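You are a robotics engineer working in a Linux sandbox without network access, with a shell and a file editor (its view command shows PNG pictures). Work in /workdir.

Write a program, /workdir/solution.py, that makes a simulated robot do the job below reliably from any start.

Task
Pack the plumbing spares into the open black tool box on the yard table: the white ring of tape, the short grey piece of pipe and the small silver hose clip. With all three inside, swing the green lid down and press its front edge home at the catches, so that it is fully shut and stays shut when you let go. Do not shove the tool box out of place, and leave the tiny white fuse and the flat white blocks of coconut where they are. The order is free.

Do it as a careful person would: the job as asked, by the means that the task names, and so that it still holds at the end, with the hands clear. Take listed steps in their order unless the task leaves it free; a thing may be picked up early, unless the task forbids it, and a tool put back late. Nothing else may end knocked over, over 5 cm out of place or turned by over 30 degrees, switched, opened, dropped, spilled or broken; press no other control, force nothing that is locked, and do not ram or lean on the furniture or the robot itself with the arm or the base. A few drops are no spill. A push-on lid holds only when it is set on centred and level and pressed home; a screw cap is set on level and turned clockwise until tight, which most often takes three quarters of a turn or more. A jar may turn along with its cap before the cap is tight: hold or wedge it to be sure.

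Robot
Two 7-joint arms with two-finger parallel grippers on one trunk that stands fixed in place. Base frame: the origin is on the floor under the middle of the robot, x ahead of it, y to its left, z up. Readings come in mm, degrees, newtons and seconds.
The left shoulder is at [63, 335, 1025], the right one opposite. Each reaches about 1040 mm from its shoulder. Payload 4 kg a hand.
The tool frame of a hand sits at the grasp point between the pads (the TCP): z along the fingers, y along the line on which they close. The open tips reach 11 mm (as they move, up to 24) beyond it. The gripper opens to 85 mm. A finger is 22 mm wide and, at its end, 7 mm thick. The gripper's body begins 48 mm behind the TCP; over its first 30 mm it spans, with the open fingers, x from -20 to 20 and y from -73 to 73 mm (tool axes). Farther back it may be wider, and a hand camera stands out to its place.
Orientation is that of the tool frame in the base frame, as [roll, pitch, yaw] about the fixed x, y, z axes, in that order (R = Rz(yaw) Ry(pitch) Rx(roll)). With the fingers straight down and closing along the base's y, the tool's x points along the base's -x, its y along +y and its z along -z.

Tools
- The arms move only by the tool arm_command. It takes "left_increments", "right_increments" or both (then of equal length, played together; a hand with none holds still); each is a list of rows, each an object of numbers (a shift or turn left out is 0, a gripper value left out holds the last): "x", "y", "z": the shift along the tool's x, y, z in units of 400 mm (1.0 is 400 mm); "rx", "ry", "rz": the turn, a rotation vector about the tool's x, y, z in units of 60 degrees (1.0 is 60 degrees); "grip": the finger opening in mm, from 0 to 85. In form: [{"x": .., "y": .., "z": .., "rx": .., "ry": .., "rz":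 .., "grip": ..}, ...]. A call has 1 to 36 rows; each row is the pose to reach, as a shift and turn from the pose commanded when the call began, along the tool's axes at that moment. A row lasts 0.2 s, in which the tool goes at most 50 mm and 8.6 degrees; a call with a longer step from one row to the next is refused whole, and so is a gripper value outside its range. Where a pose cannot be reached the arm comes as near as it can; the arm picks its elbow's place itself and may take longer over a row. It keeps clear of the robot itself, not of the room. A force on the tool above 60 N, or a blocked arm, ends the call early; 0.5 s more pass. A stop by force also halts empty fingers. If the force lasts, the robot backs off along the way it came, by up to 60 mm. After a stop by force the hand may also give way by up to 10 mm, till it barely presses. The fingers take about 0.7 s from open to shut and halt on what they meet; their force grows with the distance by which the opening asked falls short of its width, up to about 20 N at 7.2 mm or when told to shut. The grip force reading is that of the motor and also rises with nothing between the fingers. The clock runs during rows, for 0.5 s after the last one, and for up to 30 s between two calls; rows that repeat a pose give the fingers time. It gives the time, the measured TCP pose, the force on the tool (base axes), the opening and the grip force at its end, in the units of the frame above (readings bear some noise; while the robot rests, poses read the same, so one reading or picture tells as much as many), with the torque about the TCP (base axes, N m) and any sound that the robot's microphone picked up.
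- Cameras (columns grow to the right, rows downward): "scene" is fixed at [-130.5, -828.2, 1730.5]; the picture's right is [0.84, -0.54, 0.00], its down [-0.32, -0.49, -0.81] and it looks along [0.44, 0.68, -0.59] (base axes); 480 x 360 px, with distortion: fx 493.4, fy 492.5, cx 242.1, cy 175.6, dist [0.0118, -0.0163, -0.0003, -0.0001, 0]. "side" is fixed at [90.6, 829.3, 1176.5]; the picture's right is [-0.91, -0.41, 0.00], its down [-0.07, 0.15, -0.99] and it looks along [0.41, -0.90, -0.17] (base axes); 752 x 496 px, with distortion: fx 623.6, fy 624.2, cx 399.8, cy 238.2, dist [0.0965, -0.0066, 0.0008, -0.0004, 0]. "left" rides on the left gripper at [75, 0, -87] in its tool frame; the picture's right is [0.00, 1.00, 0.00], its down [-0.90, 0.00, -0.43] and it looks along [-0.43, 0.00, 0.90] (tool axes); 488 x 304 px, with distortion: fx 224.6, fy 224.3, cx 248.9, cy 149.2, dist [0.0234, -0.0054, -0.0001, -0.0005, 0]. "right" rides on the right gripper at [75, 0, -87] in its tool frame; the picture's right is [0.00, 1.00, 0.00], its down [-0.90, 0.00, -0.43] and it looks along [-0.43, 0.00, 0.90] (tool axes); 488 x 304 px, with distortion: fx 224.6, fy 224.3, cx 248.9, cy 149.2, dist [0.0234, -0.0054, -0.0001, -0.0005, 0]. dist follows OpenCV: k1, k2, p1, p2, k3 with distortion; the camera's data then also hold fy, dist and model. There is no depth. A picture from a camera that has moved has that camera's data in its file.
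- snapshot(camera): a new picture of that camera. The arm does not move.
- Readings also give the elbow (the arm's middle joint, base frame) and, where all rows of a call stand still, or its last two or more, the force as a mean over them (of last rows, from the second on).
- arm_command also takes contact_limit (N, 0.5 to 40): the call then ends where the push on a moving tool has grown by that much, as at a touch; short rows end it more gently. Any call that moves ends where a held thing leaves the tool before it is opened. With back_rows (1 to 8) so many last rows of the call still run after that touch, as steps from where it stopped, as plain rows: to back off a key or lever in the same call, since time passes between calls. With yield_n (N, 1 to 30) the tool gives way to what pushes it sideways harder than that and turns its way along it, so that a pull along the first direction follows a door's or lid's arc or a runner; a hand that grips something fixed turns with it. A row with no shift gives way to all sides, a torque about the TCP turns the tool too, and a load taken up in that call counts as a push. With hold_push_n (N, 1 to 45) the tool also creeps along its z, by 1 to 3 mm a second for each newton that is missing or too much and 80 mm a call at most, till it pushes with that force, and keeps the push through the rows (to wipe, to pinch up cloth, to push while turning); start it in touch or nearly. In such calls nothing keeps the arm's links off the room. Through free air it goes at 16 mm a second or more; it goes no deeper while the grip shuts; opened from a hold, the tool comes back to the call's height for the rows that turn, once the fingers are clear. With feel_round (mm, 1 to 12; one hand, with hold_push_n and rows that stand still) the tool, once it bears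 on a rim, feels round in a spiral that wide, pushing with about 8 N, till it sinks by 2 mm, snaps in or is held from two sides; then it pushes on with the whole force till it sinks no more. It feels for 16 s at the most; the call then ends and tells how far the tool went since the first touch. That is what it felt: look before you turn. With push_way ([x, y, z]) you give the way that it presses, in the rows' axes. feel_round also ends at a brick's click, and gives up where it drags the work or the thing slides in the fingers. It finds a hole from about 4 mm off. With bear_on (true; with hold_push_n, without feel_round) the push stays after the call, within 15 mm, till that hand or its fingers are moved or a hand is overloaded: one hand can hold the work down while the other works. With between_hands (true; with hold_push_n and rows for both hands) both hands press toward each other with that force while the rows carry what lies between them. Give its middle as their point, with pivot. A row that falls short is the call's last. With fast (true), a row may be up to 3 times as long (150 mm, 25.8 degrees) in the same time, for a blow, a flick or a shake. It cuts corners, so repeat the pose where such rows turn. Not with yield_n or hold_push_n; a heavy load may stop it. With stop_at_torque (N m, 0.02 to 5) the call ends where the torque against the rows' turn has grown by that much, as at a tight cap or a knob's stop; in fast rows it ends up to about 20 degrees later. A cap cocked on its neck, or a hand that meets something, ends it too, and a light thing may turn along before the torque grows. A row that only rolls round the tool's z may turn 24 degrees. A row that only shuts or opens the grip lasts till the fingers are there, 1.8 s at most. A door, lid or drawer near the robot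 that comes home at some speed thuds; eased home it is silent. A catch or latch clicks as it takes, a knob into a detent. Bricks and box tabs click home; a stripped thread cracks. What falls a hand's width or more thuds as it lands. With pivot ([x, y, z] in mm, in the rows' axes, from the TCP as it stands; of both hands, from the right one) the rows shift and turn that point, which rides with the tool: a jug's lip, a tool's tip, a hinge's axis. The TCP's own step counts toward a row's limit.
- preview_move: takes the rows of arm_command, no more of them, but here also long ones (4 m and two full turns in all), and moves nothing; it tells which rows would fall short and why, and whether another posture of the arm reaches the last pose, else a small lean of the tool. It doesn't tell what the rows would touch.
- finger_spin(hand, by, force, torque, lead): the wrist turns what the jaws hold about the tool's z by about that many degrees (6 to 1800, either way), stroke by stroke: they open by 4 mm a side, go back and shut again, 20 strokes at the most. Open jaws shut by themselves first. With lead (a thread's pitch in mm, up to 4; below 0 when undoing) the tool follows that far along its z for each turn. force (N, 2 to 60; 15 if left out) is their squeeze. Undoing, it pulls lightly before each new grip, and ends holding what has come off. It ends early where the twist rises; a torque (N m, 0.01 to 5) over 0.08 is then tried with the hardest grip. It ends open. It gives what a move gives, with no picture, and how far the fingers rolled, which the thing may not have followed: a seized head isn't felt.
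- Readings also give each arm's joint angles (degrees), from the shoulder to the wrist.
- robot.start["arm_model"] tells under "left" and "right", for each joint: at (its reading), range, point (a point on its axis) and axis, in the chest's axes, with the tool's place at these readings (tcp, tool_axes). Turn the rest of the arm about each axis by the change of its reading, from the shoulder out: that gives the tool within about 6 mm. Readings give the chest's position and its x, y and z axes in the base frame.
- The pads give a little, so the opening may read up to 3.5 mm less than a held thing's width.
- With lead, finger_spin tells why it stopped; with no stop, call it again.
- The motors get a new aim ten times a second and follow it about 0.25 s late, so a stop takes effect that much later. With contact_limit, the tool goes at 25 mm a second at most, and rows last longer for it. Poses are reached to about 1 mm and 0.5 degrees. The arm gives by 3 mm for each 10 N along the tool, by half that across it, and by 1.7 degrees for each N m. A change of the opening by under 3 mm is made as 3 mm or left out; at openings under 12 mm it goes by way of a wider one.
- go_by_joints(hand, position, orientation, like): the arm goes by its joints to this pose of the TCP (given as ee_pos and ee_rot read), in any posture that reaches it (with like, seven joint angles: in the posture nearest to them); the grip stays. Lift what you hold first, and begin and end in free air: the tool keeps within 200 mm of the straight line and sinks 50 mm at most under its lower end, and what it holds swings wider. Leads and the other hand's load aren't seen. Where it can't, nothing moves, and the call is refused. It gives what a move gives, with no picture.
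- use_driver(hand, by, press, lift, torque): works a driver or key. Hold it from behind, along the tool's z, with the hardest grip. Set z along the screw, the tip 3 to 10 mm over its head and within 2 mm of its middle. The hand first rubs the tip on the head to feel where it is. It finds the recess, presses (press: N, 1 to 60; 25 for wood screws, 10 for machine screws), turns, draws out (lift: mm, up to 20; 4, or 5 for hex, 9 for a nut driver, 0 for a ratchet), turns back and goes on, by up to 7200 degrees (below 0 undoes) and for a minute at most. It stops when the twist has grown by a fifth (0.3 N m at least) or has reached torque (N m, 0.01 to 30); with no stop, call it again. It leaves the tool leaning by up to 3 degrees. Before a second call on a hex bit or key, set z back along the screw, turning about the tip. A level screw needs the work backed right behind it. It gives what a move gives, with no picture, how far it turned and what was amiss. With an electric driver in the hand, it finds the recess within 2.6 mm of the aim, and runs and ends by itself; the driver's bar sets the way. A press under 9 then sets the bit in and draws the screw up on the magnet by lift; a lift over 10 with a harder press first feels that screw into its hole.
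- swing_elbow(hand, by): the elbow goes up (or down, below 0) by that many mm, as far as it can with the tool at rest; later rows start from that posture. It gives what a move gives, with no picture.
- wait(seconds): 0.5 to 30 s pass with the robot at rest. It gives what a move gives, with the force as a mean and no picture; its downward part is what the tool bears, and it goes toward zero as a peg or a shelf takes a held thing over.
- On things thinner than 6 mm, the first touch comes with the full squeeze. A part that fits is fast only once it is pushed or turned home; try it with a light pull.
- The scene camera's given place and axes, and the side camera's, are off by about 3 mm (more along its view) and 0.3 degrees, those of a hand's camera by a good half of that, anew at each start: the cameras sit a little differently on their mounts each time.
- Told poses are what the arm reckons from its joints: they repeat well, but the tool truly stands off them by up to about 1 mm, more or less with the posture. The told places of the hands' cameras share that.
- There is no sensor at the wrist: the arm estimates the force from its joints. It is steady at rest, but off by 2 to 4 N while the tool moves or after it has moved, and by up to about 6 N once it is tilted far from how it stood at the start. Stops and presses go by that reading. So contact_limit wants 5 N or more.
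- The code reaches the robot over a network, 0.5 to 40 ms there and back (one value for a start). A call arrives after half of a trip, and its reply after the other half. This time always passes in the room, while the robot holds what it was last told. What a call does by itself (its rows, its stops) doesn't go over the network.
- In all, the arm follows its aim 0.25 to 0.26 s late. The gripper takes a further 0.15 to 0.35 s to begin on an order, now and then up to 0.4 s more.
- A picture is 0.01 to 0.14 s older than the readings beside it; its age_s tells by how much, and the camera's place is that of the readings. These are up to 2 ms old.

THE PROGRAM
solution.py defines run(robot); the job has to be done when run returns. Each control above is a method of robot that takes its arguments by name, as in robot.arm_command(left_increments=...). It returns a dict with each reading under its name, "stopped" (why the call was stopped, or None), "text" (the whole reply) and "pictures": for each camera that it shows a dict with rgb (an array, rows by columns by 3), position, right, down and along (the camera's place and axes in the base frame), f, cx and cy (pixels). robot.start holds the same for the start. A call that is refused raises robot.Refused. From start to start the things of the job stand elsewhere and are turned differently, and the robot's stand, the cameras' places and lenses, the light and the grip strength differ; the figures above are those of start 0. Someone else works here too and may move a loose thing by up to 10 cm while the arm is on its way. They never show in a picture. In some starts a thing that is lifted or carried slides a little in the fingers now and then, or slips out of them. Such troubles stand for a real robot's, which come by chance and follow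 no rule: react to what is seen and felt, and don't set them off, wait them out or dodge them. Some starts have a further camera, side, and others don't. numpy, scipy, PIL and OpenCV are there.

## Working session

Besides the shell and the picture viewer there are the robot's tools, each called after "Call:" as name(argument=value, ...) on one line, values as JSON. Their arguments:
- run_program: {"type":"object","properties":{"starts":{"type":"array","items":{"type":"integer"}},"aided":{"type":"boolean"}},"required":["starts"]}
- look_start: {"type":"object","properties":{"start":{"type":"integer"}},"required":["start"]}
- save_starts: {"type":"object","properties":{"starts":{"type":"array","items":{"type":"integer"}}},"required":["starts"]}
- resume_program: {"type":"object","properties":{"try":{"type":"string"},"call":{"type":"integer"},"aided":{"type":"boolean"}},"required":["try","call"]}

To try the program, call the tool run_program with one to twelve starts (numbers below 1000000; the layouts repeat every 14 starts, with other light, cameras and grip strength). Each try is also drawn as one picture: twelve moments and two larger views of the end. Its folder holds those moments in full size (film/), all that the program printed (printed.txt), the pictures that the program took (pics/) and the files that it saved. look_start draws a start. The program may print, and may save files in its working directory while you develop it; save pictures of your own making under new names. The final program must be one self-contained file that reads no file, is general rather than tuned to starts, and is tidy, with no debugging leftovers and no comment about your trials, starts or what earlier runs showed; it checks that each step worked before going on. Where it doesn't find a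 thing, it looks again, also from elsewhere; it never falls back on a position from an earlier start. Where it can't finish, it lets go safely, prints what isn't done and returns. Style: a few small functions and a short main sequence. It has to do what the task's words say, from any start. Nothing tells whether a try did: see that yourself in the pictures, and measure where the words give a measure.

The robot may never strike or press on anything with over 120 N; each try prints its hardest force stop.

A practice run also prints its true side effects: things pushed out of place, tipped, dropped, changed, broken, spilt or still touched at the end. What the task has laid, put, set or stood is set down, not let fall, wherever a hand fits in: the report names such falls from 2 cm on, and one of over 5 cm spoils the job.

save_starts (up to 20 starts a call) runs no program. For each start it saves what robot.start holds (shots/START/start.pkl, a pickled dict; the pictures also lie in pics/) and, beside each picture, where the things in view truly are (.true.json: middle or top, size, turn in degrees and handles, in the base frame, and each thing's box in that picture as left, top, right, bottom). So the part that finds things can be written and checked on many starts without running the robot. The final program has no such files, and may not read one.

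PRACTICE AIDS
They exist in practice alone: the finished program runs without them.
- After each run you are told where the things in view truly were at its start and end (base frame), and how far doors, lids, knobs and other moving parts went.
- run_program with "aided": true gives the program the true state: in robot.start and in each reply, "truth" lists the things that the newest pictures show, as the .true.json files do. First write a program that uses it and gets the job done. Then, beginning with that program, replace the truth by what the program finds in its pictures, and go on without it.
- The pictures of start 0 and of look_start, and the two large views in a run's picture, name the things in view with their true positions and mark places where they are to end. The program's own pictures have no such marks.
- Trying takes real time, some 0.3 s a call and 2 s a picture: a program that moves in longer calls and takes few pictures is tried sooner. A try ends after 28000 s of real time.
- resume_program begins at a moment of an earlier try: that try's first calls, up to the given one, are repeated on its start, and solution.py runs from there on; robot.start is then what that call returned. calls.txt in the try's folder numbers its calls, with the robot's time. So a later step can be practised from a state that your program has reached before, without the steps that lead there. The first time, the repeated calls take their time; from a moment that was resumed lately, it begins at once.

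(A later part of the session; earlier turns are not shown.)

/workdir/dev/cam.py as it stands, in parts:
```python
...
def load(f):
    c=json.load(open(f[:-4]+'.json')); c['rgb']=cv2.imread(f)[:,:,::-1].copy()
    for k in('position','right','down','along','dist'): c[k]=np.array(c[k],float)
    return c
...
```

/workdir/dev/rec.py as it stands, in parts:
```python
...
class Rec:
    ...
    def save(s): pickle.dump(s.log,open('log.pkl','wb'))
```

Call:
run_program(starts=[335,336,337,338,339,340,341])

```text
start 335: the program ran to its end; ended at 268 s after 156 calls; force stops 0; side effects: none; picture: runs/049_start335/film.png
truly, at the start (base frame, mm): tape roll middle [409.0, -66.0, 726.0], turned 26.0 degrees; tool box middle [670.0, 193.0, 781.0], turned -90.0 degrees; pipe socket middle [505.0, 137.0, 735.0], turned 21.0 degrees; hose clip middle [454.0, 143.0, 724.0], turned -117.0 degrees; tool box lid middle [845.0, 193.0, 937.0], turned to 105.0 degrees (shut 0.0, open 105.0); coconut piece middle [400.0, 243.0, 728.0], turned 167.0 degrees; coconut piece middle [400.0, 313.0, 728.0], turned -167.0 degrees
truly, at the end (base frame, mm): tape roll middle [663.0, 159.0, 730.0], turned -35.0 degrees; tool box middle [669.0, 190.0, 781.0], turned -90.0 degrees; pipe socket middle [720.0, 116.0, 739.0], turned 9.0 degrees; hose clip middle [673.0, 77.0, 728.0], turned 134.0 degrees; tool box lid middle [668.0, 190.0, 887.0], turned to -0.0 degrees (shut 0.0, open 105.0); coconut piece middle [480.0, 313.0, 728.0], turned -173.0 degrees; coconut piece middle [480.0, 243.0, 728.0], turned -164.0 degrees; coconut piece middle [400.0, 313.0, 728.0], turned -167.0 degrees; coconut piece middle [400.0, 243.0, 728.0], turned 167.0 degrees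; coconut bowl middle [588.0, 500.0, 768.0], turned 180.0 degrees; cartridge fuse middle [370.0, 413.0, 725.0], turned 180.0 degrees; grater switch middle [531.0, 645.0, 806.0], turned to -0.0 degrees (shut 0.0, open 50.0)
truly, parts that move: tool box lid turns from 0 (shut) to 105 (open) degrees: 105 at the start, -0 to 105 on the way, -0 at the end; grater switch turns from 0 (shut) to 50 (open) degrees: -0 at the start, -0 to -0 on the way, -0 at the end
Done: all three spares are in the box, and its lid is latched.

start 336: the program ran to its end; ended at 321 s after 171 calls; force stops 0; side effects: none; picture: runs/049_start336/film.png
truly, at the start (base frame, mm): tape roll middle [324.0, -81.0, 726.0], turned -134.0 degrees; tool box middle [670.0, 20.0, 781.0], turned 91.0 degrees; pipe socket middle [456.0, 35.0, 735.0], turned -138.0 degrees; hose clip middle [459.0, -18.0, 724.0], turned -2.0 degrees; tool box lid middle [496.0, 17.0, 937.0], turned to 105.0 degrees (shut 0.0, open 105.0)
truly, at the end (base frame, mm): tape roll middle [694.0, -15.0, 730.0], turned -178.0 degrees; tool box middle [670.0, 19.0, 781.0], turned 91.0 degrees; pipe socket middle [729.0, -69.0, 739.0], turned -133.0 degrees; hose clip middle [671.0, -94.0, 728.0], turned -62.0 degrees; tool box lid middle [671.0, 19.0, 887.0], turned to -0.0 degrees (shut 0.0, open 105.0); grating roller middle [605.0, 450.0, 905.0], turned to 0.0 degrees (shut 0.0, open 360.0); coconut piece middle [480.0, 100.0, 728.0], turned -164.0 degrees; coconut piece middle [480.0, 170.0, 728.0], turned -173.0 degrees
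truly, parts that move: tool box lid turns from 0 (shut) to 105 (open) degrees: 105 at the start, -0 to 105 on the way, -0 at the end; grating roller turns from 0 (shut) to 360 (open) degrees: 0 at the start, 0 to 0 on the way, 0 at the end; grater switch turns from 0 (shut) to 50 (open) degrees: -0 at the start, -0 to -0 on the way, -0 at the end
Done: all three spares are in the box, and its lid is latched.

start 337: the program ran to its end; ended at 268 s after 154 calls; force stops 0; side effects: none; picture: runs/049_start337/film.png
truly, at the start (base frame, mm): tape roll middle [461.0, -158.0, 726.0], turned -93.0 degrees; tool box middle [688.0, 30.0, 781.0], turned -90.0 degrees; pipe socket middle [553.0, -78.0, 735.0], turned -21.0 degrees; hose clip middle [389.0, -46.0, 724.0], turned 21.0 degrees; tool box lid middle [862.0, 30.0, 937.0], turned to 105.0 degrees (shut 0.0, open 105.0); coconut piece middle [418.0, 150.0, 728.0], turned -167.0 degrees; coconut piece middle [418.0, 80.0, 728.0], turned 167.0 degrees
truly, at the end (base frame, mm): tape roll middle [718.0, 3.0, 730.0], turned -114.0 degrees; tool box middle [687.0, 28.0, 781.0], turned -90.0 degrees; pipe socket middle [745.0, -64.0, 739.0], turned -35.0 degrees; hose clip middle [661.0, -37.0, 728.0], turned -55.0 degrees; tool box lid middle [686.0, 28.0, 887.0], turned to -0.0 degrees (shut 0.0, open 105.0); coconut piece middle [498.0, 150.0, 728.0], turned -173.0 degrees; coconut piece middle [498.0, 80.0, 728.0], turned -164.0 degrees; coconut piece middle [418.0, 150.0, 728.0], turned -167.0 degrees; coconut piece middle [418.0, 80.0, 728.0], turned 167.0 degrees; cartridge fuse middle [388.0, 250.0, 725.0], turned 180.0 degrees; coconut bowl middle [638.0, 400.0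, 768.0], turned 180.0 degrees
truly, parts that move: tool box lid turns from 0 (shut) to 105 (open) degrees: 105 at the start, -0 to 105 on the way, -0 at the end; grater switch turns from 0 (shut) to 50 (open) degrees: -0 at the start, -0 to -0 on the way, -0 at the end
Done: all three spares are in the box, and its lid is latched.

start 338: the program ran to its end; ended at 381 s after 208 calls; force stops 0; side effects: none; picture: runs/049_start338/film.png
truly, at the start (base frame, mm): tape roll middle [352.0, -26.0, 726.0], turned -103.0 degrees; tool box middle [658.0, 102.0, 781.0], turned 92.0 degrees; pipe socket middle [487.0, -21.0, 735.0], turned -169.0 degrees; hose clip middle [477.0, 83.0, 724.0], turned 69.0 degrees; tool box lid middle [484.0, 96.0, 937.0], turned to 105.0 degrees (shut 0.0, open 105.0)
truly, at the end (base frame, mm): tape roll middle [689.0, 38.0, 730.0], turned -130.0 degrees; tool box middle [659.0, 100.0, 781.0], turned 91.0 degrees; pipe socket middle [721.0, -16.0, 739.0], turned 171.0 degrees; hose clip middle [635.0, 73.0, 728.0], turned -145.0 degrees; tool box lid middle [660.0, 100.0, 887.0], turned to -0.0 degrees (shut 0.0, open 105.0); coconut piece middle [430.0, 209.0, 728.0], turned -164.0 degrees; coconut piece middle [430.0, 279.0, 728.0], turned -173.0 degrees; coconut bowl middle [538.0, 500.0, 768.0], turned 180.0 degrees
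truly, parts that move: tool box lid turns from 0 (shut) to 105 (open) degrees: 105 at the start, -0 to 105 on the way, -0 at the end
Trying again: the pipe is no longer under the fingers.
Trying again: the arm was stopped on its way: stopped (right hand): the held thing left the tool; the commanded pose is now the measured one.
Done: all three spares are in the box, and its lid is latched.

start 339: the program ran to its end; ended at 333 s after 182 calls; force stops 0; side effects: none; picture: runs/049_start339/film.png
truly, at the start (base frame, mm): tape roll middle [504.0, -54.0, 726.0], turned -162.0 degrees; tool box middle [746.0, 71.0, 781.0], turned 83.0 degrees; pipe socket middle [448.0, 34.0, 735.0], turned 4.0 degrees; hose clip middle [560.0, 72.0, 724.0], turned 129.0 degrees; tool box lid middle [573.0, 91.0, 937.0], turned to 105.0 degrees (shut 0.0, open 105.0)
truly, at the end (base frame, mm): tape roll middle [736.0, -29.0, 730.0], turned 156.0 degrees; tool box middle [746.0, 69.0, 781.0], turned 83.0 degrees; pipe socket middle [733.0, 46.0, 739.0], turned -102.0 degrees; hose clip middle [771.0, 100.0, 728.0], turned -113.0 degrees; tool box lid middle [747.0, 69.0, 887.0], turned to -0.0 degrees (shut 0.0, open 105.0); grating roller middle [605.0, 400.0, 905.0], turned to 0.0 degrees (shut 0.0, open 360.0); coconut bowl middle [588.0, 400.0, 768.0], turned 180.0 degrees
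truly, parts that move: tool box lid turns from 0 (shut) to 105 (open) degrees: 105 at the start, -0 to 105 on the way, -0 at the end; grating roller turns from 0 (shut) to 360 (open) degrees: 0 at the start, 0 to 0 on the way, 0 at the end; grater switch turns from 0 (shut) to 50 (open) degrees: -0 at the start, -0 to -0 on the way, -0 at the end
Trying again: the tape is no longer under the fingers.
Done: all three spares are in the box, and its lid is latched.

start 340: the program ran to its end; ended at 367 s after 198 calls; force stops 0; side effects: none; picture: runs/049_start340/film.png
truly, at the start (base frame, mm): tape roll middle [351.0, 28.0, 726.0], turned -178.0 degrees; tool box middle [679.0, 131.0, 781.0], turned 113.0 degrees; pipe socket middle [448.0, 96.0, 735.0], turned -19.0 degrees; hose clip middle [463.0, 5.0, 724.0], turned 18.0 degrees; tool box lid middle [519.0, 62.0, 937.0], turned to 105.0 degrees (shut 0.0, open 105.0)
truly, at the end (base frame, mm): tape roll middle [696.0, 57.0, 730.0], turned 40.0 degrees; tool box middle [678.0, 128.0, 781.0], turned 112.0 degrees; pipe socket middle [746.0, 84.0, 739.0], turned -4.0 degrees; hose clip middle [678.0, 123.0, 728.0], turned -70.0 degrees; tool box lid middle [679.0, 128.0, 887.0], turned to -0.0 degrees (shut 0.0, open 105.0); grating roller middle [605.0, 500.0, 905.0], turned to 0.0 degrees (shut 0.0, open 360.0); coconut bowl middle [588.0, 500.0, 768.0], turned 180.0 degrees; coconut piece middle [438.0, 250.0, 728.0], turned -173.0 degrees; coconut piece middle [438.0, 180.0, 728.0], turned -164.0 degrees
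truly, parts that move: tool box lid turns from 0 (shut) to 105 (open) degrees: 105 at the start, -0 to 105 on the way, -0 at the end; grating roller turns from 0 (shut) to 360 (open) degrees: 0 at the start, 0 to 0 on the way, 0 at the end; grater switch turns from 0 (shut) to 50 (open) degrees: -0 at the start, -0 to -0 on the way, -0 at the end
Trying again: the tape is no longer under the fingers.
Done: all three spares are in the box, and its lid is latched.

start 341: the program ran to its end; ended at 447 s after 242 calls; force stops 0; side effects: none; picture: runs/049_start341/film.png
truly, at the start (base frame, mm): tape roll middle [299.0, -130.0, 726.0], turned -167.0 degrees; tool box middle [647.0, 17.0, 781.0], turned 74.0 degrees; pipe socket middle [427.0, -67.0, 735.0], turned 177.0 degrees; hose clip middle [426.0, 3.0, 724.0], turned 91.0 degrees; tool box lid middle [479.0, 65.0, 937.0], turned to 105.0 degrees (shut 0.0, open 105.0)
truly, at the end (base frame, mm): tape roll middle [654.0, 24.0, 730.0], turned -175.0 degrees; tool box middle [647.0, 16.0, 781.0], turned 74.0 degrees; pipe socket middle [612.0, -34.0, 739.0], turned 180.0 degrees; hose clip middle [682.0, -58.0, 728.0], turned 67.0 degrees; tool box lid middle [648.0, 15.0, 887.0], turned to -0.0 degrees (shut 0.0, open 105.0)
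truly, parts that move: tool box lid turns from 0 (shut) to 105 (open) degrees: 105 at the start, -0 to 105 on the way, -0 at the end
Trying again: the arm was stopped on its way: stopped (right hand): the held thing left the tool; the commanded pose is now the measured one.
Trying again: the pipe is not where it seemed to be.
Trying again: the fingers did not reach the ground beside the pipe.
Trying again: the fingers did not reach the ground beside the pipe.
Done: all three spares are in the box, and its lid is latched.
```

```bash
cd /workdir; ls runs/049_start341/pics/*right.png | wc -l; python3 - <<'E'
from PIL import Image,ImageDraw
import glob,json
fs=sorted(glob.glob('runs/049_start341/pics/*_right.png'))[9:25]
W=Image.new('RGB',(366*4,228*4))
for i,f in enumerate(fs):
    m=Image.open(f).resize((366,228)); j=json.load(open(f[:-3]+'json'))
    ImageDraw.Draw(m).text((3,3),f[-13:-10]+' '+str([round(v) for v in j['position']]),fill='yellow'); W.paste(m,(366*(i%4),228*(i//4)))
W.save('view/s341.png')
E
```

```text
31
```

View /workdir/view/s341.png

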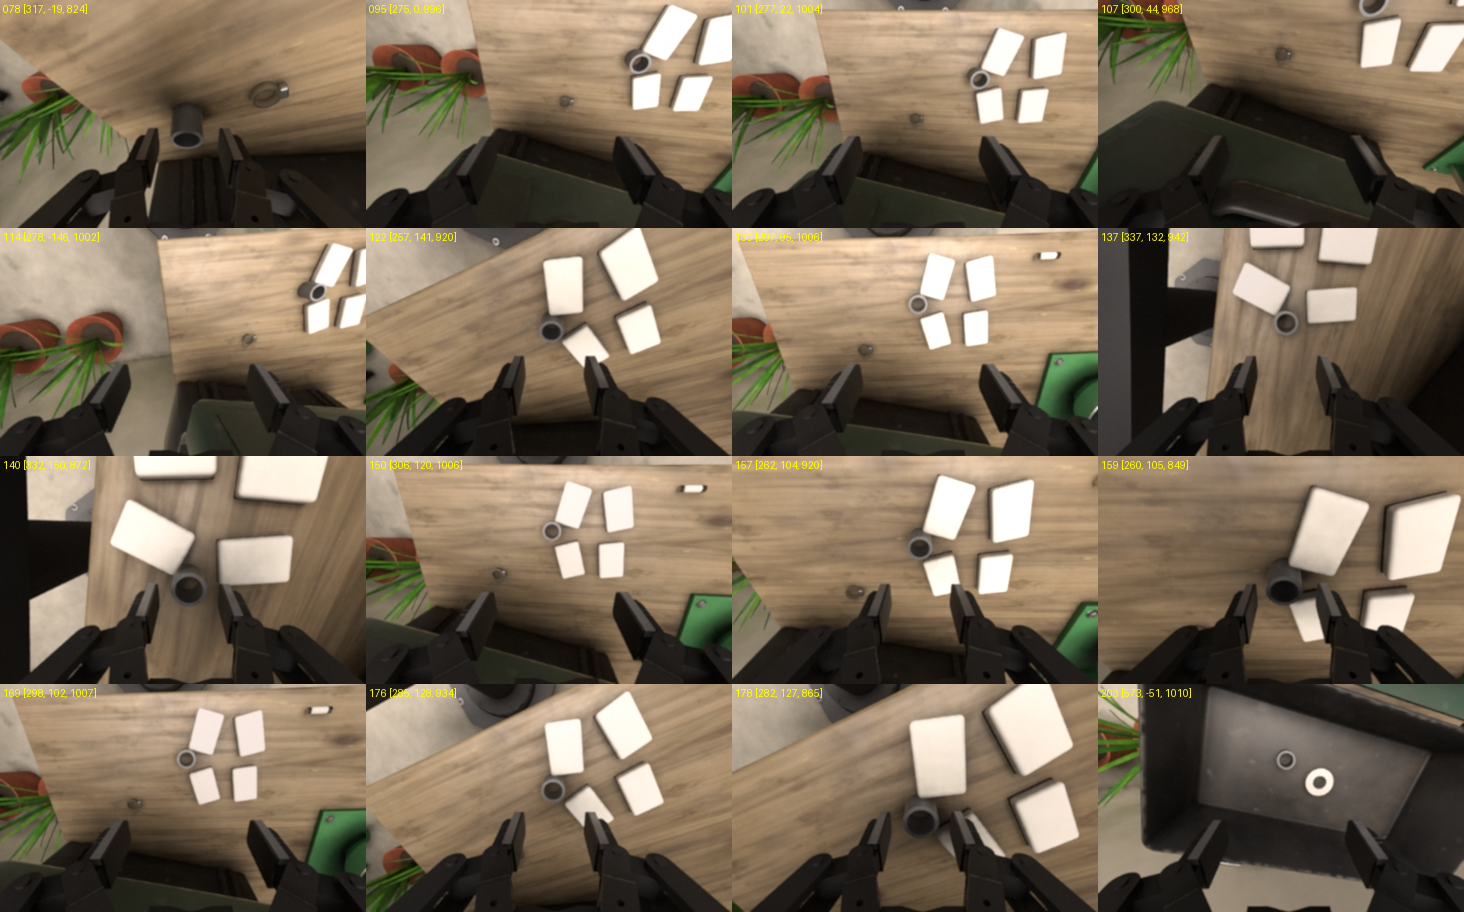

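Call:
run_program(starts=[342,343,344,345,346,347,348])

```text
start 342: the program ran to its end; ended at 262 s after 153 calls; force stops 0; side effects: none; picture: runs/050_start342/film.png
truly, at the start (base frame, mm): tape roll middle [387.0, 59.0, 726.0], turned -70.0 degrees; tool box middle [645.0, 132.0, 781.0], turned -93.0 degrees; pipe socket middle [363.0, 141.0, 735.0], turned 86.0 degrees; hose clip middle [455.0, 90.0, 724.0], turned -151.0 degrees; tool box lid middle [819.0, 121.0, 937.0], turned to 105.0 degrees (shut 0.0, open 105.0); grating roller middle [605.0, 500.0, 905.0], turned to 0.0 degrees (shut 0.0, open 360.0); coconut piece middle [400.0, 280.0, 728.0], turned -167.0 degrees; coconut piece middle [400.0, 210.0, 728.0], turned 167.0 degrees
truly, at the end (base frame, mm): tape roll middle [673.0, 101.0, 730.0], turned -81.0 degrees; tool box middle [645.0, 131.0, 781.0], turned -93.0 degrees; pipe socket middle [639.0, 153.0, 739.0], turned -8.0 degrees; hose clip middle [615.0, 69.0, 728.0], turned 121.0 degrees; tool box lid middle [644.0, 131.0, 887.0], turned to -0.0 degrees (shut 0.0, open 105.0); grating roller middle [605.0, 500.0, 905.0], turned to 0.0 degrees (shut 0.0, open 360.0); coconut piece middle [480.0, 280.0, 728.0], turned -173.0 degrees; coconut piece middle [480.0, 210.0, 728.0], turned -164.0 degrees; coconut piece middle [400.0, 280.0, 728.0], turned -167.0 degrees; coconut piece middle [400.0, 210.0, 728.0], turned 167.0 degrees; cartridge fuse middle [370.0, 380.0, 725.0], turned 180.0 degrees; coconut bowl middle [588.0, 500.0, 768.0], turned 180.0 degrees
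truly, parts that move: tool box lid turns from 0 (shut) to 105 (open) degrees: 105 at the start, -0 to 105 on the way, -0 at the end; grating roller turns from 0 (shut) to 360 (open) degrees: 0 at the start, 0 to 0 on the way, 0 at the end; grater switch turns from 0 (shut) to 50 (open) degrees: -0 at the start, -0 to -0 on the way, -0 at the end
Done: all three spares are in the box, and its lid is latched.

start 343: the program ran to its end; ended at 372 s after 205 calls; force stops 0; side effects: none; picture: runs/050_start343/film.png
truly, at the start (base frame, mm): tape roll middle [337.0, 88.0, 726.0], turned 85.0 degrees; tool box middle [689.0, 130.0, 781.0], turned 94.0 degrees; pipe socket middle [515.0, 137.0, 735.0], turned 99.0 degrees; hose clip middle [477.0, -96.0, 724.0], turned -165.0 degrees; tool box lid middle [515.0, 119.0, 937.0], turned to 105.0 degrees (shut 0.0, open 105.0); grating roller middle [605.0, 450.0, 905.0], turned to 0.0 degrees (shut 0.0, open 360.0); coconut piece middle [400.0, 202.0, 728.0], turned 167.0 degrees; coconut piece middle [400.0, 272.0, 728.0], turned -167.0 degrees; coconut piece middle [480.0, 202.0, 728.0], turned -164.0 degrees; coconut piece middle [480.0, 272.0, 728.0], turned -173.0 degrees
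truly, at the end (base frame, mm): tape roll middle [697.0, 31.0, 730.0], turned 25.0 degrees; tool box middle [689.0, 128.0, 781.0], turned 93.0 degrees; pipe socket middle [753.0, 55.0, 739.0], turned 139.0 degrees; hose clip middle [684.0, 89.0, 728.0], turned 102.0 degrees; tool box lid middle [690.0, 129.0, 887.0], turned to -0.0 degrees (shut 0.0, open 105.0); grating roller middle [605.0, 450.0, 905.0], turned to 0.0 degrees (shut 0.0, open 360.0); coconut bowl middle [588.0, 450.0, 768.0], turned 180.0 degrees; coconut piece middle [480.0, 202.0, 728.0], turned -164.0 degrees; coconut piece middle [480.0, 272.0, 728.0], turned -173.0 degrees
truly, parts that move: tool box lid turns from 0 (shut) to 105 (open) degrees: 105 at the start, -0 to 105 on the way, -0 at the end; grating roller turns from 0 (shut) to 360 (open) degrees: 0 at the start, 0 to 0 on the way, 0 at the end; grater switch turns from 0 (shut) to 50 (open) degrees: -0 at the start, -0 to -0 on the way, -0 at the end
Trying again: the tape is no longer under the fingers.
Trying again: the hose clip slipped out of the fingers.
Done: all three spares are in the box, and its lid is latched.

start 344: the program ran to its end; ended at 358 s after 179 calls; force stops 0; side effects: none; picture: runs/050_start344/film.png
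truly, at the start (base frame, mm): tape roll middle [408.0, -61.0, 726.0], turned 47.0 degrees; tool box middle [794.0, 5.0, 781.0], turned 100.0 degrees; pipe socket middle [594.0, -130.0, 735.0], turned 152.0 degrees; hose clip middle [412.0, -164.0, 724.0], turned 92.0 degrees; tool box lid middle [622.0, -25.0, 937.0], turned to 105.0 degrees (shut 0.0, open 105.0)
truly, at the end (base frame, mm): tape roll middle [801.0, -56.0, 730.0], turned -111.0 degrees; tool box middle [792.0, 2.0, 781.0], turned 99.0 degrees; pipe socket middle [846.0, -70.0, 737.0], turned -27.0 degrees; hose clip middle [798.0, 16.0, 728.0], turned 104.0 degrees; tool box lid middle [793.0, 2.0, 887.0], turned to -0.0 degrees (shut 0.0, open 105.0); coconut piece middle [561.0, 150.0, 728.0], turned -173.0 degrees; coconut piece middle [561.0, 80.0, 728.0], turned -164.0 degrees; coconut bowl middle [638.0, 400.0, 768.0], turned -180.0 degrees
truly, parts that move: tool box lid turns from 0 (shut) to 105 (open) degrees: 105 at the start, -0 to 105 on the way, -0 at the end
Done: all three spares are in the box, and its lid is latched.

start 345: the program ran to its end; ended at 345 s after 195 calls; force stops 0; side effects: none; picture: runs/050_start345/film.png
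truly, at the start (base frame, mm): tape roll middle [338.0, -59.0, 726.0], turned -151.0 degrees; tool box middle [757.0, 178.0, 781.0], turned 80.0 degrees; pipe socket middle [333.0, 21.0, 735.0], turned 111.0 degrees; hose clip middle [335.0, 99.0, 724.0], turned -21.0 degrees; tool box lid middle [586.0, 209.0, 937.0], turned to 105.0 degrees (shut 0.0, open 105.0); grating roller middle [605.0, 500.0, 905.0], turned to 0.0 degrees (shut 0.0, open 360.0)
truly, at the end (base frame, mm): tape roll middle [741.0, 107.0, 730.0], turned 122.0 degrees; tool box middle [757.0, 175.0, 781.0], turned 79.0 degrees; pipe socket middle [759.0, 180.0, 739.0], turned -25.0 degrees; hose clip middle [798.0, 96.0, 728.0], turned -157.0 degrees; tool box lid middle [758.0, 175.0, 887.0], turned to -0.0 degrees (shut 0.0, open 105.0); grating roller middle [605.0, 500.0, 905.0], turned to 0.0 degrees (shut 0.0, open 360.0); coconut piece middle [511.0, 250.0, 728.0], turned -173.0 degrees; coconut bowl middle [588.0, 500.0, 768.0], turned 180.0 degrees; coconut piece middle [511.0, 180.0, 728.0], turned -164.0 degrees
truly, parts that move: tool box lid turns from 0 (shut) to 105 (open) degrees: 105 at the start, -0 to 105 on the way, -0 at the end; grating roller turns from 0 (shut) to 360 (open) degrees: 0 at the start, 0 to 0 on the way, 0 at the end; grater switch turns from 0 (shut) to 50 (open) degrees: -0 at the start, -0 to -0 on the way, -0 at the end
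Done: all three spares are in the box, and its lid is latched.

start 346: the program ran to its end; ended at 321 s after 180 calls; force stops 0; side effects: none; picture: runs/050_start346/film.png
truly, at the start (base frame, mm): tape roll middle [559.0, 46.0, 726.0], turned -23.0 degrees; tool box middle [720.0, 202.0, 781.0], turned -90.0 degrees; pipe socket middle [499.0, 13.0, 735.0], turned 84.0 degrees; hose clip middle [495.0, -39.0, 724.0], turned -17.0 degrees; tool box lid middle [895.0, 202.0, 937.0], turned to 105.0 degrees (shut 0.0, open 105.0); coconut piece middle [450.0, 252.0, 728.0], turned 167.0 degrees
truly, at the end (base frame, mm): tape roll middle [778.0, 136.0, 730.0], turned -19.0 degrees; tool box middle [719.0, 202.0, 781.0], turned -90.0 degrees; pipe socket middle [714.0, 120.0, 739.0], turned -73.0 degrees; hose clip middle [726.0, 178.0, 728.0], turned -104.0 degrees; tool box lid middle [718.0, 202.0, 887.0], turned to -0.0 degrees (shut 0.0, open 105.0); grating roller middle [655.0, 500.0, 905.0], turned to 0.0 degrees (shut 0.0, open 360.0); coconut piece middle [530.0, 322.0, 728.0], turned -173.0 degrees; coconut piece middle [530.0, 252.0, 728.0], turned -164.0 degrees; coconut piece middle [450.0, 322.0, 728.0], turned -167.0 degrees; coconut bowl middle [638.0, 500.0, 768.0], turned 180.0 degrees; coconut piece middle [450.0, 252.0, 728.0], turned 167.0 degrees; cartridge fuse middle [420.0, 422.0, 725.0], turned 180.0 degrees; grater switch middle [581.0, 645.0, 806.0], turned to -0.0 degrees (shut 0.0, open 50.0)
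truly, parts that move: tool box lid turns from 0 (shut) to 105 (open) degrees: 105 at the start, -0 to 105 on the way, -0 at the end; grater switch turns from 0 (shut) to 50 (open) degrees: -0 at the start, -0 to -0 on the way, -0 at the end; grating roller turns from 0 (shut) to 360 (open) degrees: 0 at the start, 0 to 0 on the way, 0 at the end
Trying again: the tape is no longer under the fingers.
Done: all three spares are in the box, and its lid is latched.

start 347: the program ran to its end; ended at 287 s after 160 calls; force stops 0; side effects: none; picture: runs/050_start347/film.png
truly, at the start (base frame, mm): tape roll middle [438.0, -82.0, 726.0], turned 175.0 degrees; tool box middle [637.0, 64.0, 781.0], turned -103.0 degrees; pipe socket middle [374.0, -36.0, 735.0], turned 102.0 degrees; hose clip middle [383.0, 16.0, 724.0], turned -137.0 degrees; tool box lid middle [807.0, 25.0, 937.0], turned to 105.0 degrees (shut 0.0, open 105.0); coconut piece middle [339.0, 130.0, 728.0], turned 167.0 degrees; coconut piece middle [339.0, 200.0, 728.0], turned -167.0 degrees; coconut piece middle [419.0, 130.0, 728.0], turned -164.0 degrees; coconut piece middle [419.0, 200.0, 728.0], turned -173.0 degrees
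truly, at the end (base frame, mm): tape roll middle [656.0, 26.0, 730.0], turned 171.0 degrees; tool box middle [636.0, 63.0, 781.0], turned -103.0 degrees; pipe socket middle [616.0, 76.0, 739.0], turned 14.0 degrees; hose clip middle [613.0, -7.0, 728.0], turned 50.0 degrees; tool box lid middle [635.0, 63.0, 887.0], turned to -0.0 degrees (shut 0.0, open 105.0); grating roller middle [605.0, 450.0, 905.0], turned to 0.0 degrees (shut 0.0, open 360.0); coconut piece middle [419.0, 200.0, 728.0], turned -173.0 degrees; coconut piece middle [419.0, 130.0, 728.0], turned -164.0 degrees; coconut piece middle [339.0, 200.0, 728.0], turned -167.0 degrees; coconut piece middle [339.0, 130.0, 728.0], turned 167.0 degrees; coconut bowl middle [588.0, 450.0, 768.0], turned 180.0 degrees; cartridge fuse middle [309.0, 300.0, 725.0], turned 180.0 degrees
truly, parts that move: tool box lid turns from 0 (shut) to 105 (open) degrees: 105 at the start, -0 to 105 on the way, -0 at the end; grating roller turns from 0 (shut) to 360 (open) degrees: 0 at the start, 0 to 0 on the way, 0 at the end; grater switch turns from 0 (shut) to 50 (open) degrees: -0 at the start, -0 to -0 on the way, -0 at the end
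Done: all three spares are in the box, and its lid is latched.

start 348: the program ran to its end; ended at 295 s after 166 calls; force stops 0; side effects: none; picture: runs/050_start348/film.png
truly, at the start (base frame, mm): tape roll middle [357.0, 164.0, 726.0], turned 40.0 degrees; tool box middle [684.0, 143.0, 781.0], turned -90.0 degrees; pipe socket middle [476.0, -3.0, 735.0], turned -156.0 degrees; hose clip middle [468.0, 130.0, 724.0], turned -52.0 degrees; tool box lid middle [859.0, 142.0, 937.0], turned to 105.0 degrees (shut 0.0, open 105.0); grating roller middle [605.0, 500.0, 905.0], turned to 0.0 degrees (shut 0.0, open 360.0); coconut piece middle [400.0, 238.0, 728.0], turned 167.0 degrees; coconut piece middle [400.0, 308.0, 728.0], turned -167.0 degrees; coconut piece middle [480.0, 238.0, 728.0], turned -164.0 degrees
truly, at the end (base frame, mm): tape roll middle [677.0, 95.0, 730.0], turned -30.0 degrees; tool box middle [684.0, 142.0, 781.0], turned -90.0 degrees; pipe socket middle [697.0, 159.0, 739.0], turned 92.0 degrees; hose clip middle [735.0, 101.0, 728.0], turned -144.0 degrees; tool box lid middle [682.0, 142.0, 887.0], turned to -0.0 degrees (shut 0.0, open 105.0); grating roller middle [605.0, 500.0, 905.0], turned to 0.0 degrees (shut 0.0, open 360.0); coconut piece middle [480.0, 238.0, 728.0], turned -164.0 degrees; coconut piece middle [480.0, 308.0, 728.0], turned -173.0 degrees; coconut piece middle [400.0, 238.0, 728.0], turned 167.0 degrees; coconut piece middle [400.0, 308.0, 728.0], turned -167.0 degrees; coconut bowl middle [588.0, 500.0, 768.0], turned 180.0 degrees; cartridge fuse middle [370.0, 408.0, 725.0], turned 180.0 degrees
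truly, parts that move: tool box lid turns from 0 (shut) to 105 (open) degrees: 105 at the start, -0 to 105 on the way, -0 at the end; grating roller turns from 0 (shut) to 360 (open) degrees: 0 at the start, 0 to 0 on the way, 0 at the end; grater switch turns from 0 (shut) to 50 (open) degrees: -0 at the start, -0 to -0 on the way, -0 at the end
Done: all three spares are in the box, and its lid is latched.
```

Call:
run_program(starts=[349,350,351,352,353,354,355])

```text
start 349: the program ran to its end; ended at 551 s after 353 calls; force stops 0; side effects: none; picture: runs/051_start349/film.png
truly, at the start (base frame, mm): tape roll middle [409.0, -66.0, 726.0], turned 26.0 degrees; tool box middle [670.0, 193.0, 781.0], turned -90.0 degrees; pipe socket middle [505.0, 137.0, 735.0], turned 21.0 degrees; hose clip middle [454.0, 143.0, 724.0], turned -117.0 degrees; tool box lid middle [845.0, 193.0, 937.0], turned to 105.0 degrees (shut 0.0, open 105.0); coconut piece middle [400.0, 243.0, 728.0], turned 167.0 degrees; coconut piece middle [400.0, 313.0, 728.0], turned -167.0 degrees
truly, at the end (base frame, mm): tape roll middle [661.0, 153.0, 730.0], turned -34.0 degrees; tool box middle [669.0, 192.0, 781.0], turned -90.0 degrees; pipe socket middle [713.0, 100.0, 739.0], turned -3.0 degrees; hose clip middle [715.0, 175.0, 728.0], turned -132.0 degrees; tool box lid middle [668.0, 192.0, 887.0], turned to -0.0 degrees (shut 0.0, open 105.0); coconut piece middle [480.0, 313.0, 728.0], turned -173.0 degrees; coconut piece middle [480.0, 243.0, 728.0], turned -164.0 degrees; coconut piece middle [400.0, 313.0, 728.0], turned -167.0 degrees; coconut piece middle [400.0, 243.0, 728.0], turned 167.0 degrees; coconut bowl middle [588.0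, 500.0, 768.0], turned 180.0 degrees; cartridge fuse middle [370.0, 413.0, 725.0], turned 180.0 degrees; grater switch middle [531.0, 645.0, 806.0], turned to -0.0 degrees (shut 0.0, open 50.0)
truly, parts that move: tool box lid turns from 0 (shut) to 105 (open) degrees: 105 at the start, -0 to 105 on the way, -0 at the end; grater switch turns from 0 (shut) to 50 (open) degrees: -0 at the start, -0 to -0 on the way, -0 at the end
Trying again: the hose clip is not where it seemed to be.
Trying again: the hose clip is not where it seemed to be.
Done: all three spares are in the box, and its lid is latched.

start 350: the program ran to its end; ended at 305 s after 171 calls; force stops 0; side effects: none; picture: runs/051_start350/film.png
truly, at the start (base frame, mm): tape roll middle [324.0, -81.0, 726.0], turned -134.0 degrees; tool box middle [670.0, 20.0, 781.0], turned 91.0 degrees; pipe socket middle [456.0, 35.0, 735.0], turned -138.0 degrees; hose clip middle [459.0, -18.0, 724.0], turned -2.0 degrees; tool box lid middle [496.0, 17.0, 937.0], turned to 105.0 degrees (shut 0.0, open 105.0); coconut piece middle [400.0, 100.0, 728.0], turned 167.0 degrees; coconut piece middle [400.0, 170.0, 728.0], turned -167.0 degrees
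truly, at the end (base frame, mm): tape roll middle [698.0, -36.0, 730.0], turned -157.0 degrees; tool box middle [670.0, 18.0, 781.0], turned 90.0 degrees; pipe socket middle [707.0, -100.0, 739.0], turned -161.0 degrees; hose clip middle [653.0, -88.0, 728.0], turned -65.0 degrees; tool box lid middle [671.0, 18.0, 887.0], turned to -0.0 degrees (shut 0.0, open 105.0); coconut piece middle [480.0, 100.0, 728.0], turned -164.0 degrees; coconut piece middle [480.0, 170.0, 728.0], turned -173.0 degrees
truly, parts that move: tool box lid turns from 0 (shut) to 105 (open) degrees: 105 at the start, -0 to 105 on the way, -0 at the end
Done: all three spares are in the box, and its lid is latched.

start 351: the program ran to its end; ended at 269 s after 156 calls; force stops 0; side effects: none; picture: runs/051_start351/film.png
truly, at the start (base frame, mm): tape roll middle [461.0, -158.0, 726.0], turned -93.0 degrees; tool box middle [688.0, 30.0, 781.0], turned -90.0 degrees; pipe socket middle [553.0, -78.0, 735.0], turned -21.0 degrees; hose clip middle [389.0, -46.0, 724.0], turned 21.0 degrees; tool box lid middle [862.0, 30.0, 937.0], turned to 105.0 degrees (shut 0.0, open 105.0); coconut piece middle [418.0, 150.0, 728.0], turned -167.0 degrees; coconut piece middle [418.0, 80.0, 728.0], turned 167.0 degrees
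truly, at the end (base frame, mm): tape roll middle [712.0, 2.0, 730.0], turned -101.0 degrees; tool box middle [687.0, 30.0, 781.0], turned -90.0 degrees; pipe socket middle [749.0, -57.0, 739.0], turned -40.0 degrees; hose clip middle [673.0, 42.0, 728.0], turned -73.0 degrees; tool box lid middle [686.0, 30.0, 887.0], turned to -0.0 degrees (shut 0.0, open 105.0); grating roller middle [655.0, 400.0, 905.0], turned to 0.0 degrees (shut 0.0, open 360.0); coconut piece middle [498.0, 150.0, 728.0], turned -173.0 degrees; coconut piece middle [498.0, 80.0, 728.0], turned -164.0 degrees; coconut piece middle [418.0, 150.0, 728.0], turned -167.0 degrees; coconut piece middle [418.0, 80.0, 728.0], turned 167.0 degrees; cartridge fuse middle [388.0, 250.0, 725.0], turned 180.0 degrees; coconut bowl middle [638.0, 400.0, 768.0], turned 180.0 degrees
truly, parts that move: tool box lid turns from 0 (shut) to 105 (open) degrees: 105 at the start, -0 to 105 on the way, -0 at the end; grating roller turns from 0 (shut) to 360 (open) degrees: 0 at the start, 0 to 0 on the way, 0 at the end; grater switch turns from 0 (shut) to 50 (open) degrees: -0 at the start, -0 to -0 on the way, -0 at the end
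Done: all three spares are in the box, and its lid is latched.

start 352: the program ran to its end; ended at 339 s after 185 calls; force stops 0; side effects: none; picture: runs/051_start352/film.png
truly, at the start (base frame, mm): tape roll middle [352.0, -26.0, 726.0], turned -103.0 degrees; tool box middle [658.0, 102.0, 781.0], turned 92.0 degrees; pipe socket middle [487.0, -21.0, 735.0], turned -169.0 degrees; hose clip middle [477.0, 83.0, 724.0], turned 69.0 degrees; tool box lid middle [484.0, 96.0, 937.0], turned to 105.0 degrees (shut 0.0, open 105.0)
truly, at the end (base frame, mm): tape roll middle [685.0, 35.0, 730.0], turned -135.0 degrees; tool box middle [658.0, 101.0, 781.0], turned 92.0 degrees; pipe socket middle [681.0, 95.0, 739.0], turned -86.0 degrees; hose clip middle [704.0, -26.0, 728.0], turned 42.0 degrees; tool box lid middle [659.0, 101.0, 887.0], turned to -0.0 degrees (shut 0.0, open 105.0); grating roller middle [555.0, 500.0, 905.0], turned to 0.0 degrees (shut 0.0, open 360.0); coconut piece middle [430.0, 209.0, 728.0], turned -164.0 degrees; coconut piece middle [430.0, 279.0, 728.0], turned -173.0 degrees; coconut bowl middle [538.0, 500.0, 768.0], turned 180.0 degrees
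truly, parts that move: tool box lid turns from 0 (shut) to 105 (open) degrees: 105 at the start, -0 to 105 on the way, -0 at the end; grating roller turns from 0 (shut) to 360 (open) degrees: 0 at the start, 0 to 0 on the way, 0 at the end
Done: all three spares are in the box, and its lid is latched.

start 353: the program ran to its end; ended at 306 s after 168 calls; force stops 0; side effects: none; picture: runs/051_start353/film.png
truly, at the start (base frame, mm): tape roll middle [504.0, -54.0, 726.0], turned -162.0 degrees; tool box middle [746.0, 71.0, 781.0], turned 83.0 degrees; pipe socket middle [448.0, 34.0, 735.0], turned 4.0 degrees; hose clip middle [560.0, 72.0, 724.0], turned 129.0 degrees; tool box lid middle [573.0, 91.0, 937.0], turned to 105.0 degrees (shut 0.0, open 105.0)
truly, at the end (base frame, mm): tape roll middle [771.0, -19.0, 730.0], turned -155.0 degrees; tool box middle [746.0, 70.0, 781.0], turned 83.0 degrees; pipe socket middle [722.0, 17.0, 739.0], turned -74.0 degrees; hose clip middle [732.0, 74.0, 728.0], turned -93.0 degrees; tool box lid middle [747.0, 70.0, 887.0], turned to -0.0 degrees (shut 0.0, open 105.0); grating roller middle [605.0, 400.0, 905.0], turned to 0.0 degrees (shut 0.0, open 360.0); coconut bowl middle [588.0, 400.0, 768.0], turned 180.0 degrees
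truly, parts that move: tool box lid turns from 0 (shut) to 105 (open) degrees: 105 at the start, -0 to 105 on the way, -0 at the end; grating roller turns from 0 (shut) to 360 (open) degrees: 0 at the start, 0 to 0 on the way, 0 at the end; grater switch turns from 0 (shut) to 50 (open) degrees: -0 at the start, -0 to -0 on the way, -0 at the end
Done: all three spares are in the box, and its lid is latched.

start 354: the program ran to its end; ended at 349 s after 194 calls; force stops 0; side effects: none; picture: runs/051_start354/film.png
truly, at the start (base frame, mm): tape roll middle [351.0, 28.0, 726.0], turned -178.0 degrees; tool box middle [679.0, 131.0, 781.0], turned 113.0 degrees; pipe socket middle [448.0, 96.0, 735.0], turned -19.0 degrees; hose clip middle [463.0, 5.0, 724.0], turned 18.0 degrees; tool box lid middle [519.0, 62.0, 937.0], turned to 105.0 degrees (shut 0.0, open 105.0)
truly, at the end (base frame, mm): tape roll middle [700.0, 73.0, 730.0], turned 85.0 degrees; tool box middle [678.0, 126.0, 781.0], turned 112.0 degrees; pipe socket middle [757.0, 89.0, 739.0], turned -5.0 degrees; hose clip middle [679.0, 145.0, 728.0], turned -74.0 degrees; tool box lid middle [679.0, 127.0, 887.0], turned to -0.0 degrees (shut 0.0, open 105.0); grating roller middle [605.0, 500.0, 905.0], turned to 0.0 degrees (shut 0.0, open 360.0); coconut bowl middle [588.0, 500.0, 768.0], turned 180.0 degrees; coconut piece middle [438.0, 250.0, 728.0], turned -173.0 degrees; coconut piece middle [438.0, 180.0, 728.0], turned -164.0 degrees
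truly, parts that move: tool box lid turns from 0 (shut) to 105 (open) degrees: 105 at the start, -0 to 105 on the way, -0 at the end; grating roller turns from 0 (shut) to 360 (open) degrees: 0 at the start, 0 to 0 on the way, 0 at the end; grater switch turns from 0 (shut) to 50 (open) degrees: -0 at the start, -0 to -0 on the way, -0 at the end
Trying again: the tape is no longer under the fingers.
Done: all three spares are in the box, and its lid is latched.

start 355: the program ran to its end; ended at 293 s after 165 calls; force stops 0; side effects: none; picture: runs/051_start355/film.png
truly, at the start (base frame, mm): tape roll middle [299.0, -130.0, 726.0], turned -167.0 degrees; tool box middle [647.0, 17.0, 781.0], turned 74.0 degrees; pipe socket middle [427.0, -67.0, 735.0], turned 177.0 degrees; hose clip middle [426.0, 3.0, 724.0], turned 91.0 degrees; tool box lid middle [479.0, 65.0, 937.0], turned to 105.0 degrees (shut 0.0, open 105.0)
truly, at the end (base frame, mm): tape roll middle [680.0, 32.0, 730.0], turned -167.0 degrees; tool box middle [647.0, 16.0, 781.0], turned 74.0 degrees; pipe socket middle [687.0, -53.0, 739.0], turned 174.0 degrees; hose clip middle [627.0, -51.0, 728.0], turned 17.0 degrees; tool box lid middle [648.0, 16.0, 887.0], turned to -0.0 degrees (shut 0.0, open 105.0); grating roller middle [555.0, 450.0, 905.0], turned to 0.0 degrees (shut 0.0, open 360.0)
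truly, parts that move: tool box lid turns from 0 (shut) to 105 (open) degrees: 105 at the start, -0 to 105 on the way, -0 at the end; grating roller turns from 0 (shut) to 360 (open) degrees: 0 at the start, 0 to 0 on the way, 0 at the end
Done: all three spares are in the box, and its lid is latched.
```

```bash
cd /workdir && md5sum solution.py && wc -l solution.py && python3 -m py_compile solution.py && echo compiled && grep -nE "open\(|truth|pickle|imwrite|\.save\(|start[0-9]|trial|debug" solution.py | head; ls runs | tail -32
```

```text
66d2b15d4e40c41fa136c5233b2d2c07  solution.py
1155 solution.py
compiled
047_start426
047_start428
047_start436
047_start450
048_start328
048_start329
048_start330
048_start331
048_start332
048_start333
048_start334
049_start335
049_start336
049_start337
049_start338
049_start339
049_start340
049_start341
050_start342
050_start343
050_start344
050_start345
050_start346
050_start347
050_start348
051_start349
051_start350
051_start351
051_start352
051_start353
051_start354
051_start355
```

```bash
cd /workdir && for d in $(ls runs | tail -28); do echo "== $d"; cat runs/$d/printed.txt | head -20; done; ls runs/$(ls runs | tail -1)
```

```text
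== 048_start328
Done: all three spares are in the box, and its lid is latched.
== 048_start329
Done: all three spares are in the box, and its lid is latched.
== 048_start330
Done: all three spares are in the box, and its lid is latched.
== 048_start331
Done: all three spares are in the box, and its lid is latched.
== 048_start332
Done: all three spares are in the box, and its lid is latched.
== 048_start333
Trying again: the tape is no longer under the fingers.
Done: all three spares are in the box, and its lid is latched.
== 048_start334
Done: all three spares are in the box, and its lid is latched.
== 049_start335
Done: all three spares are in the box, and its lid is latched.
== 049_start336
Done: all three spares are in the box, and its lid is latched.
== 049_start337
Done: all three spares are in the box, and its lid is latched.
== 049_start338
Trying again: the pipe is no longer under the fingers.
Trying again: the arm was stopped on its way: stopped (right hand): the held thing left the tool; the commanded pose is now the measured one.
Done: all three spares are in the box, and its lid is latched.
== 049_start339
Trying again: the tape is no longer under the fingers.
Done: all three spares are in the box, and its lid is latched.
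== 049_start340
Trying again: the tape is no longer under the fingers.
Done: all three spares are in the box, and its lid is latched.
== 049_start341
Trying again: the arm was stopped on its way: stopped (right hand): the held thing left the tool; the commanded pose is now the measured one.
Trying again: the pipe is not where it seemed to be.
Trying again: the fingers did not reach the ground beside the pipe.
Trying again: the fingers did not reach the ground beside the pipe.
Done: all three spares are in the box, and its lid is latched.
== 050_start342
Done: all three spares are in the box, and its lid is latched.
== 050_start343
Trying again: the tape is no longer under the fingers.
Trying again: the hose clip slipped out of the fingers.
Done: all three spares are in the box, and its lid is latched.
== 050_start344
Done: all three spares are in the box, and its lid is latched.
== 050_start345
Done: all three spares are in the box, and its lid is latched.
== 050_start346
Trying again: the tape is no longer under the fingers.
Done: all three spares are in the box, and its lid is latched.
== 050_start347
Done: all three spares are in the box, and its lid is latched.
== 050_start348
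Done: all three spares are in the box, and its lid is latched.
== 051_start349
Trying again: the hose clip is not where it seemed to be.
Trying again: the hose clip is not where it seemed to be.
Done: all three spares are in the box, and its lid is latched.
== 051_start350
Done: all three spares are in the box, and its lid is latched.
== 051_start351
Done: all three spares are in the box, and its lid is latched.
== 051_start352
Done: all three spares are in the box, and its lid is latched.
== 051_start353
Done: all three spares are in the box, and its lid is latched.
== 051_start354
Trying again: the tape is no longer under the fingers.
Done: all three spares are in the box, and its lid is latched.
== 051_start355
Done: all three spares are in the box, and its lid is latched.
calls.txt
film
film.png
pics
printed.txt
solution.py
```

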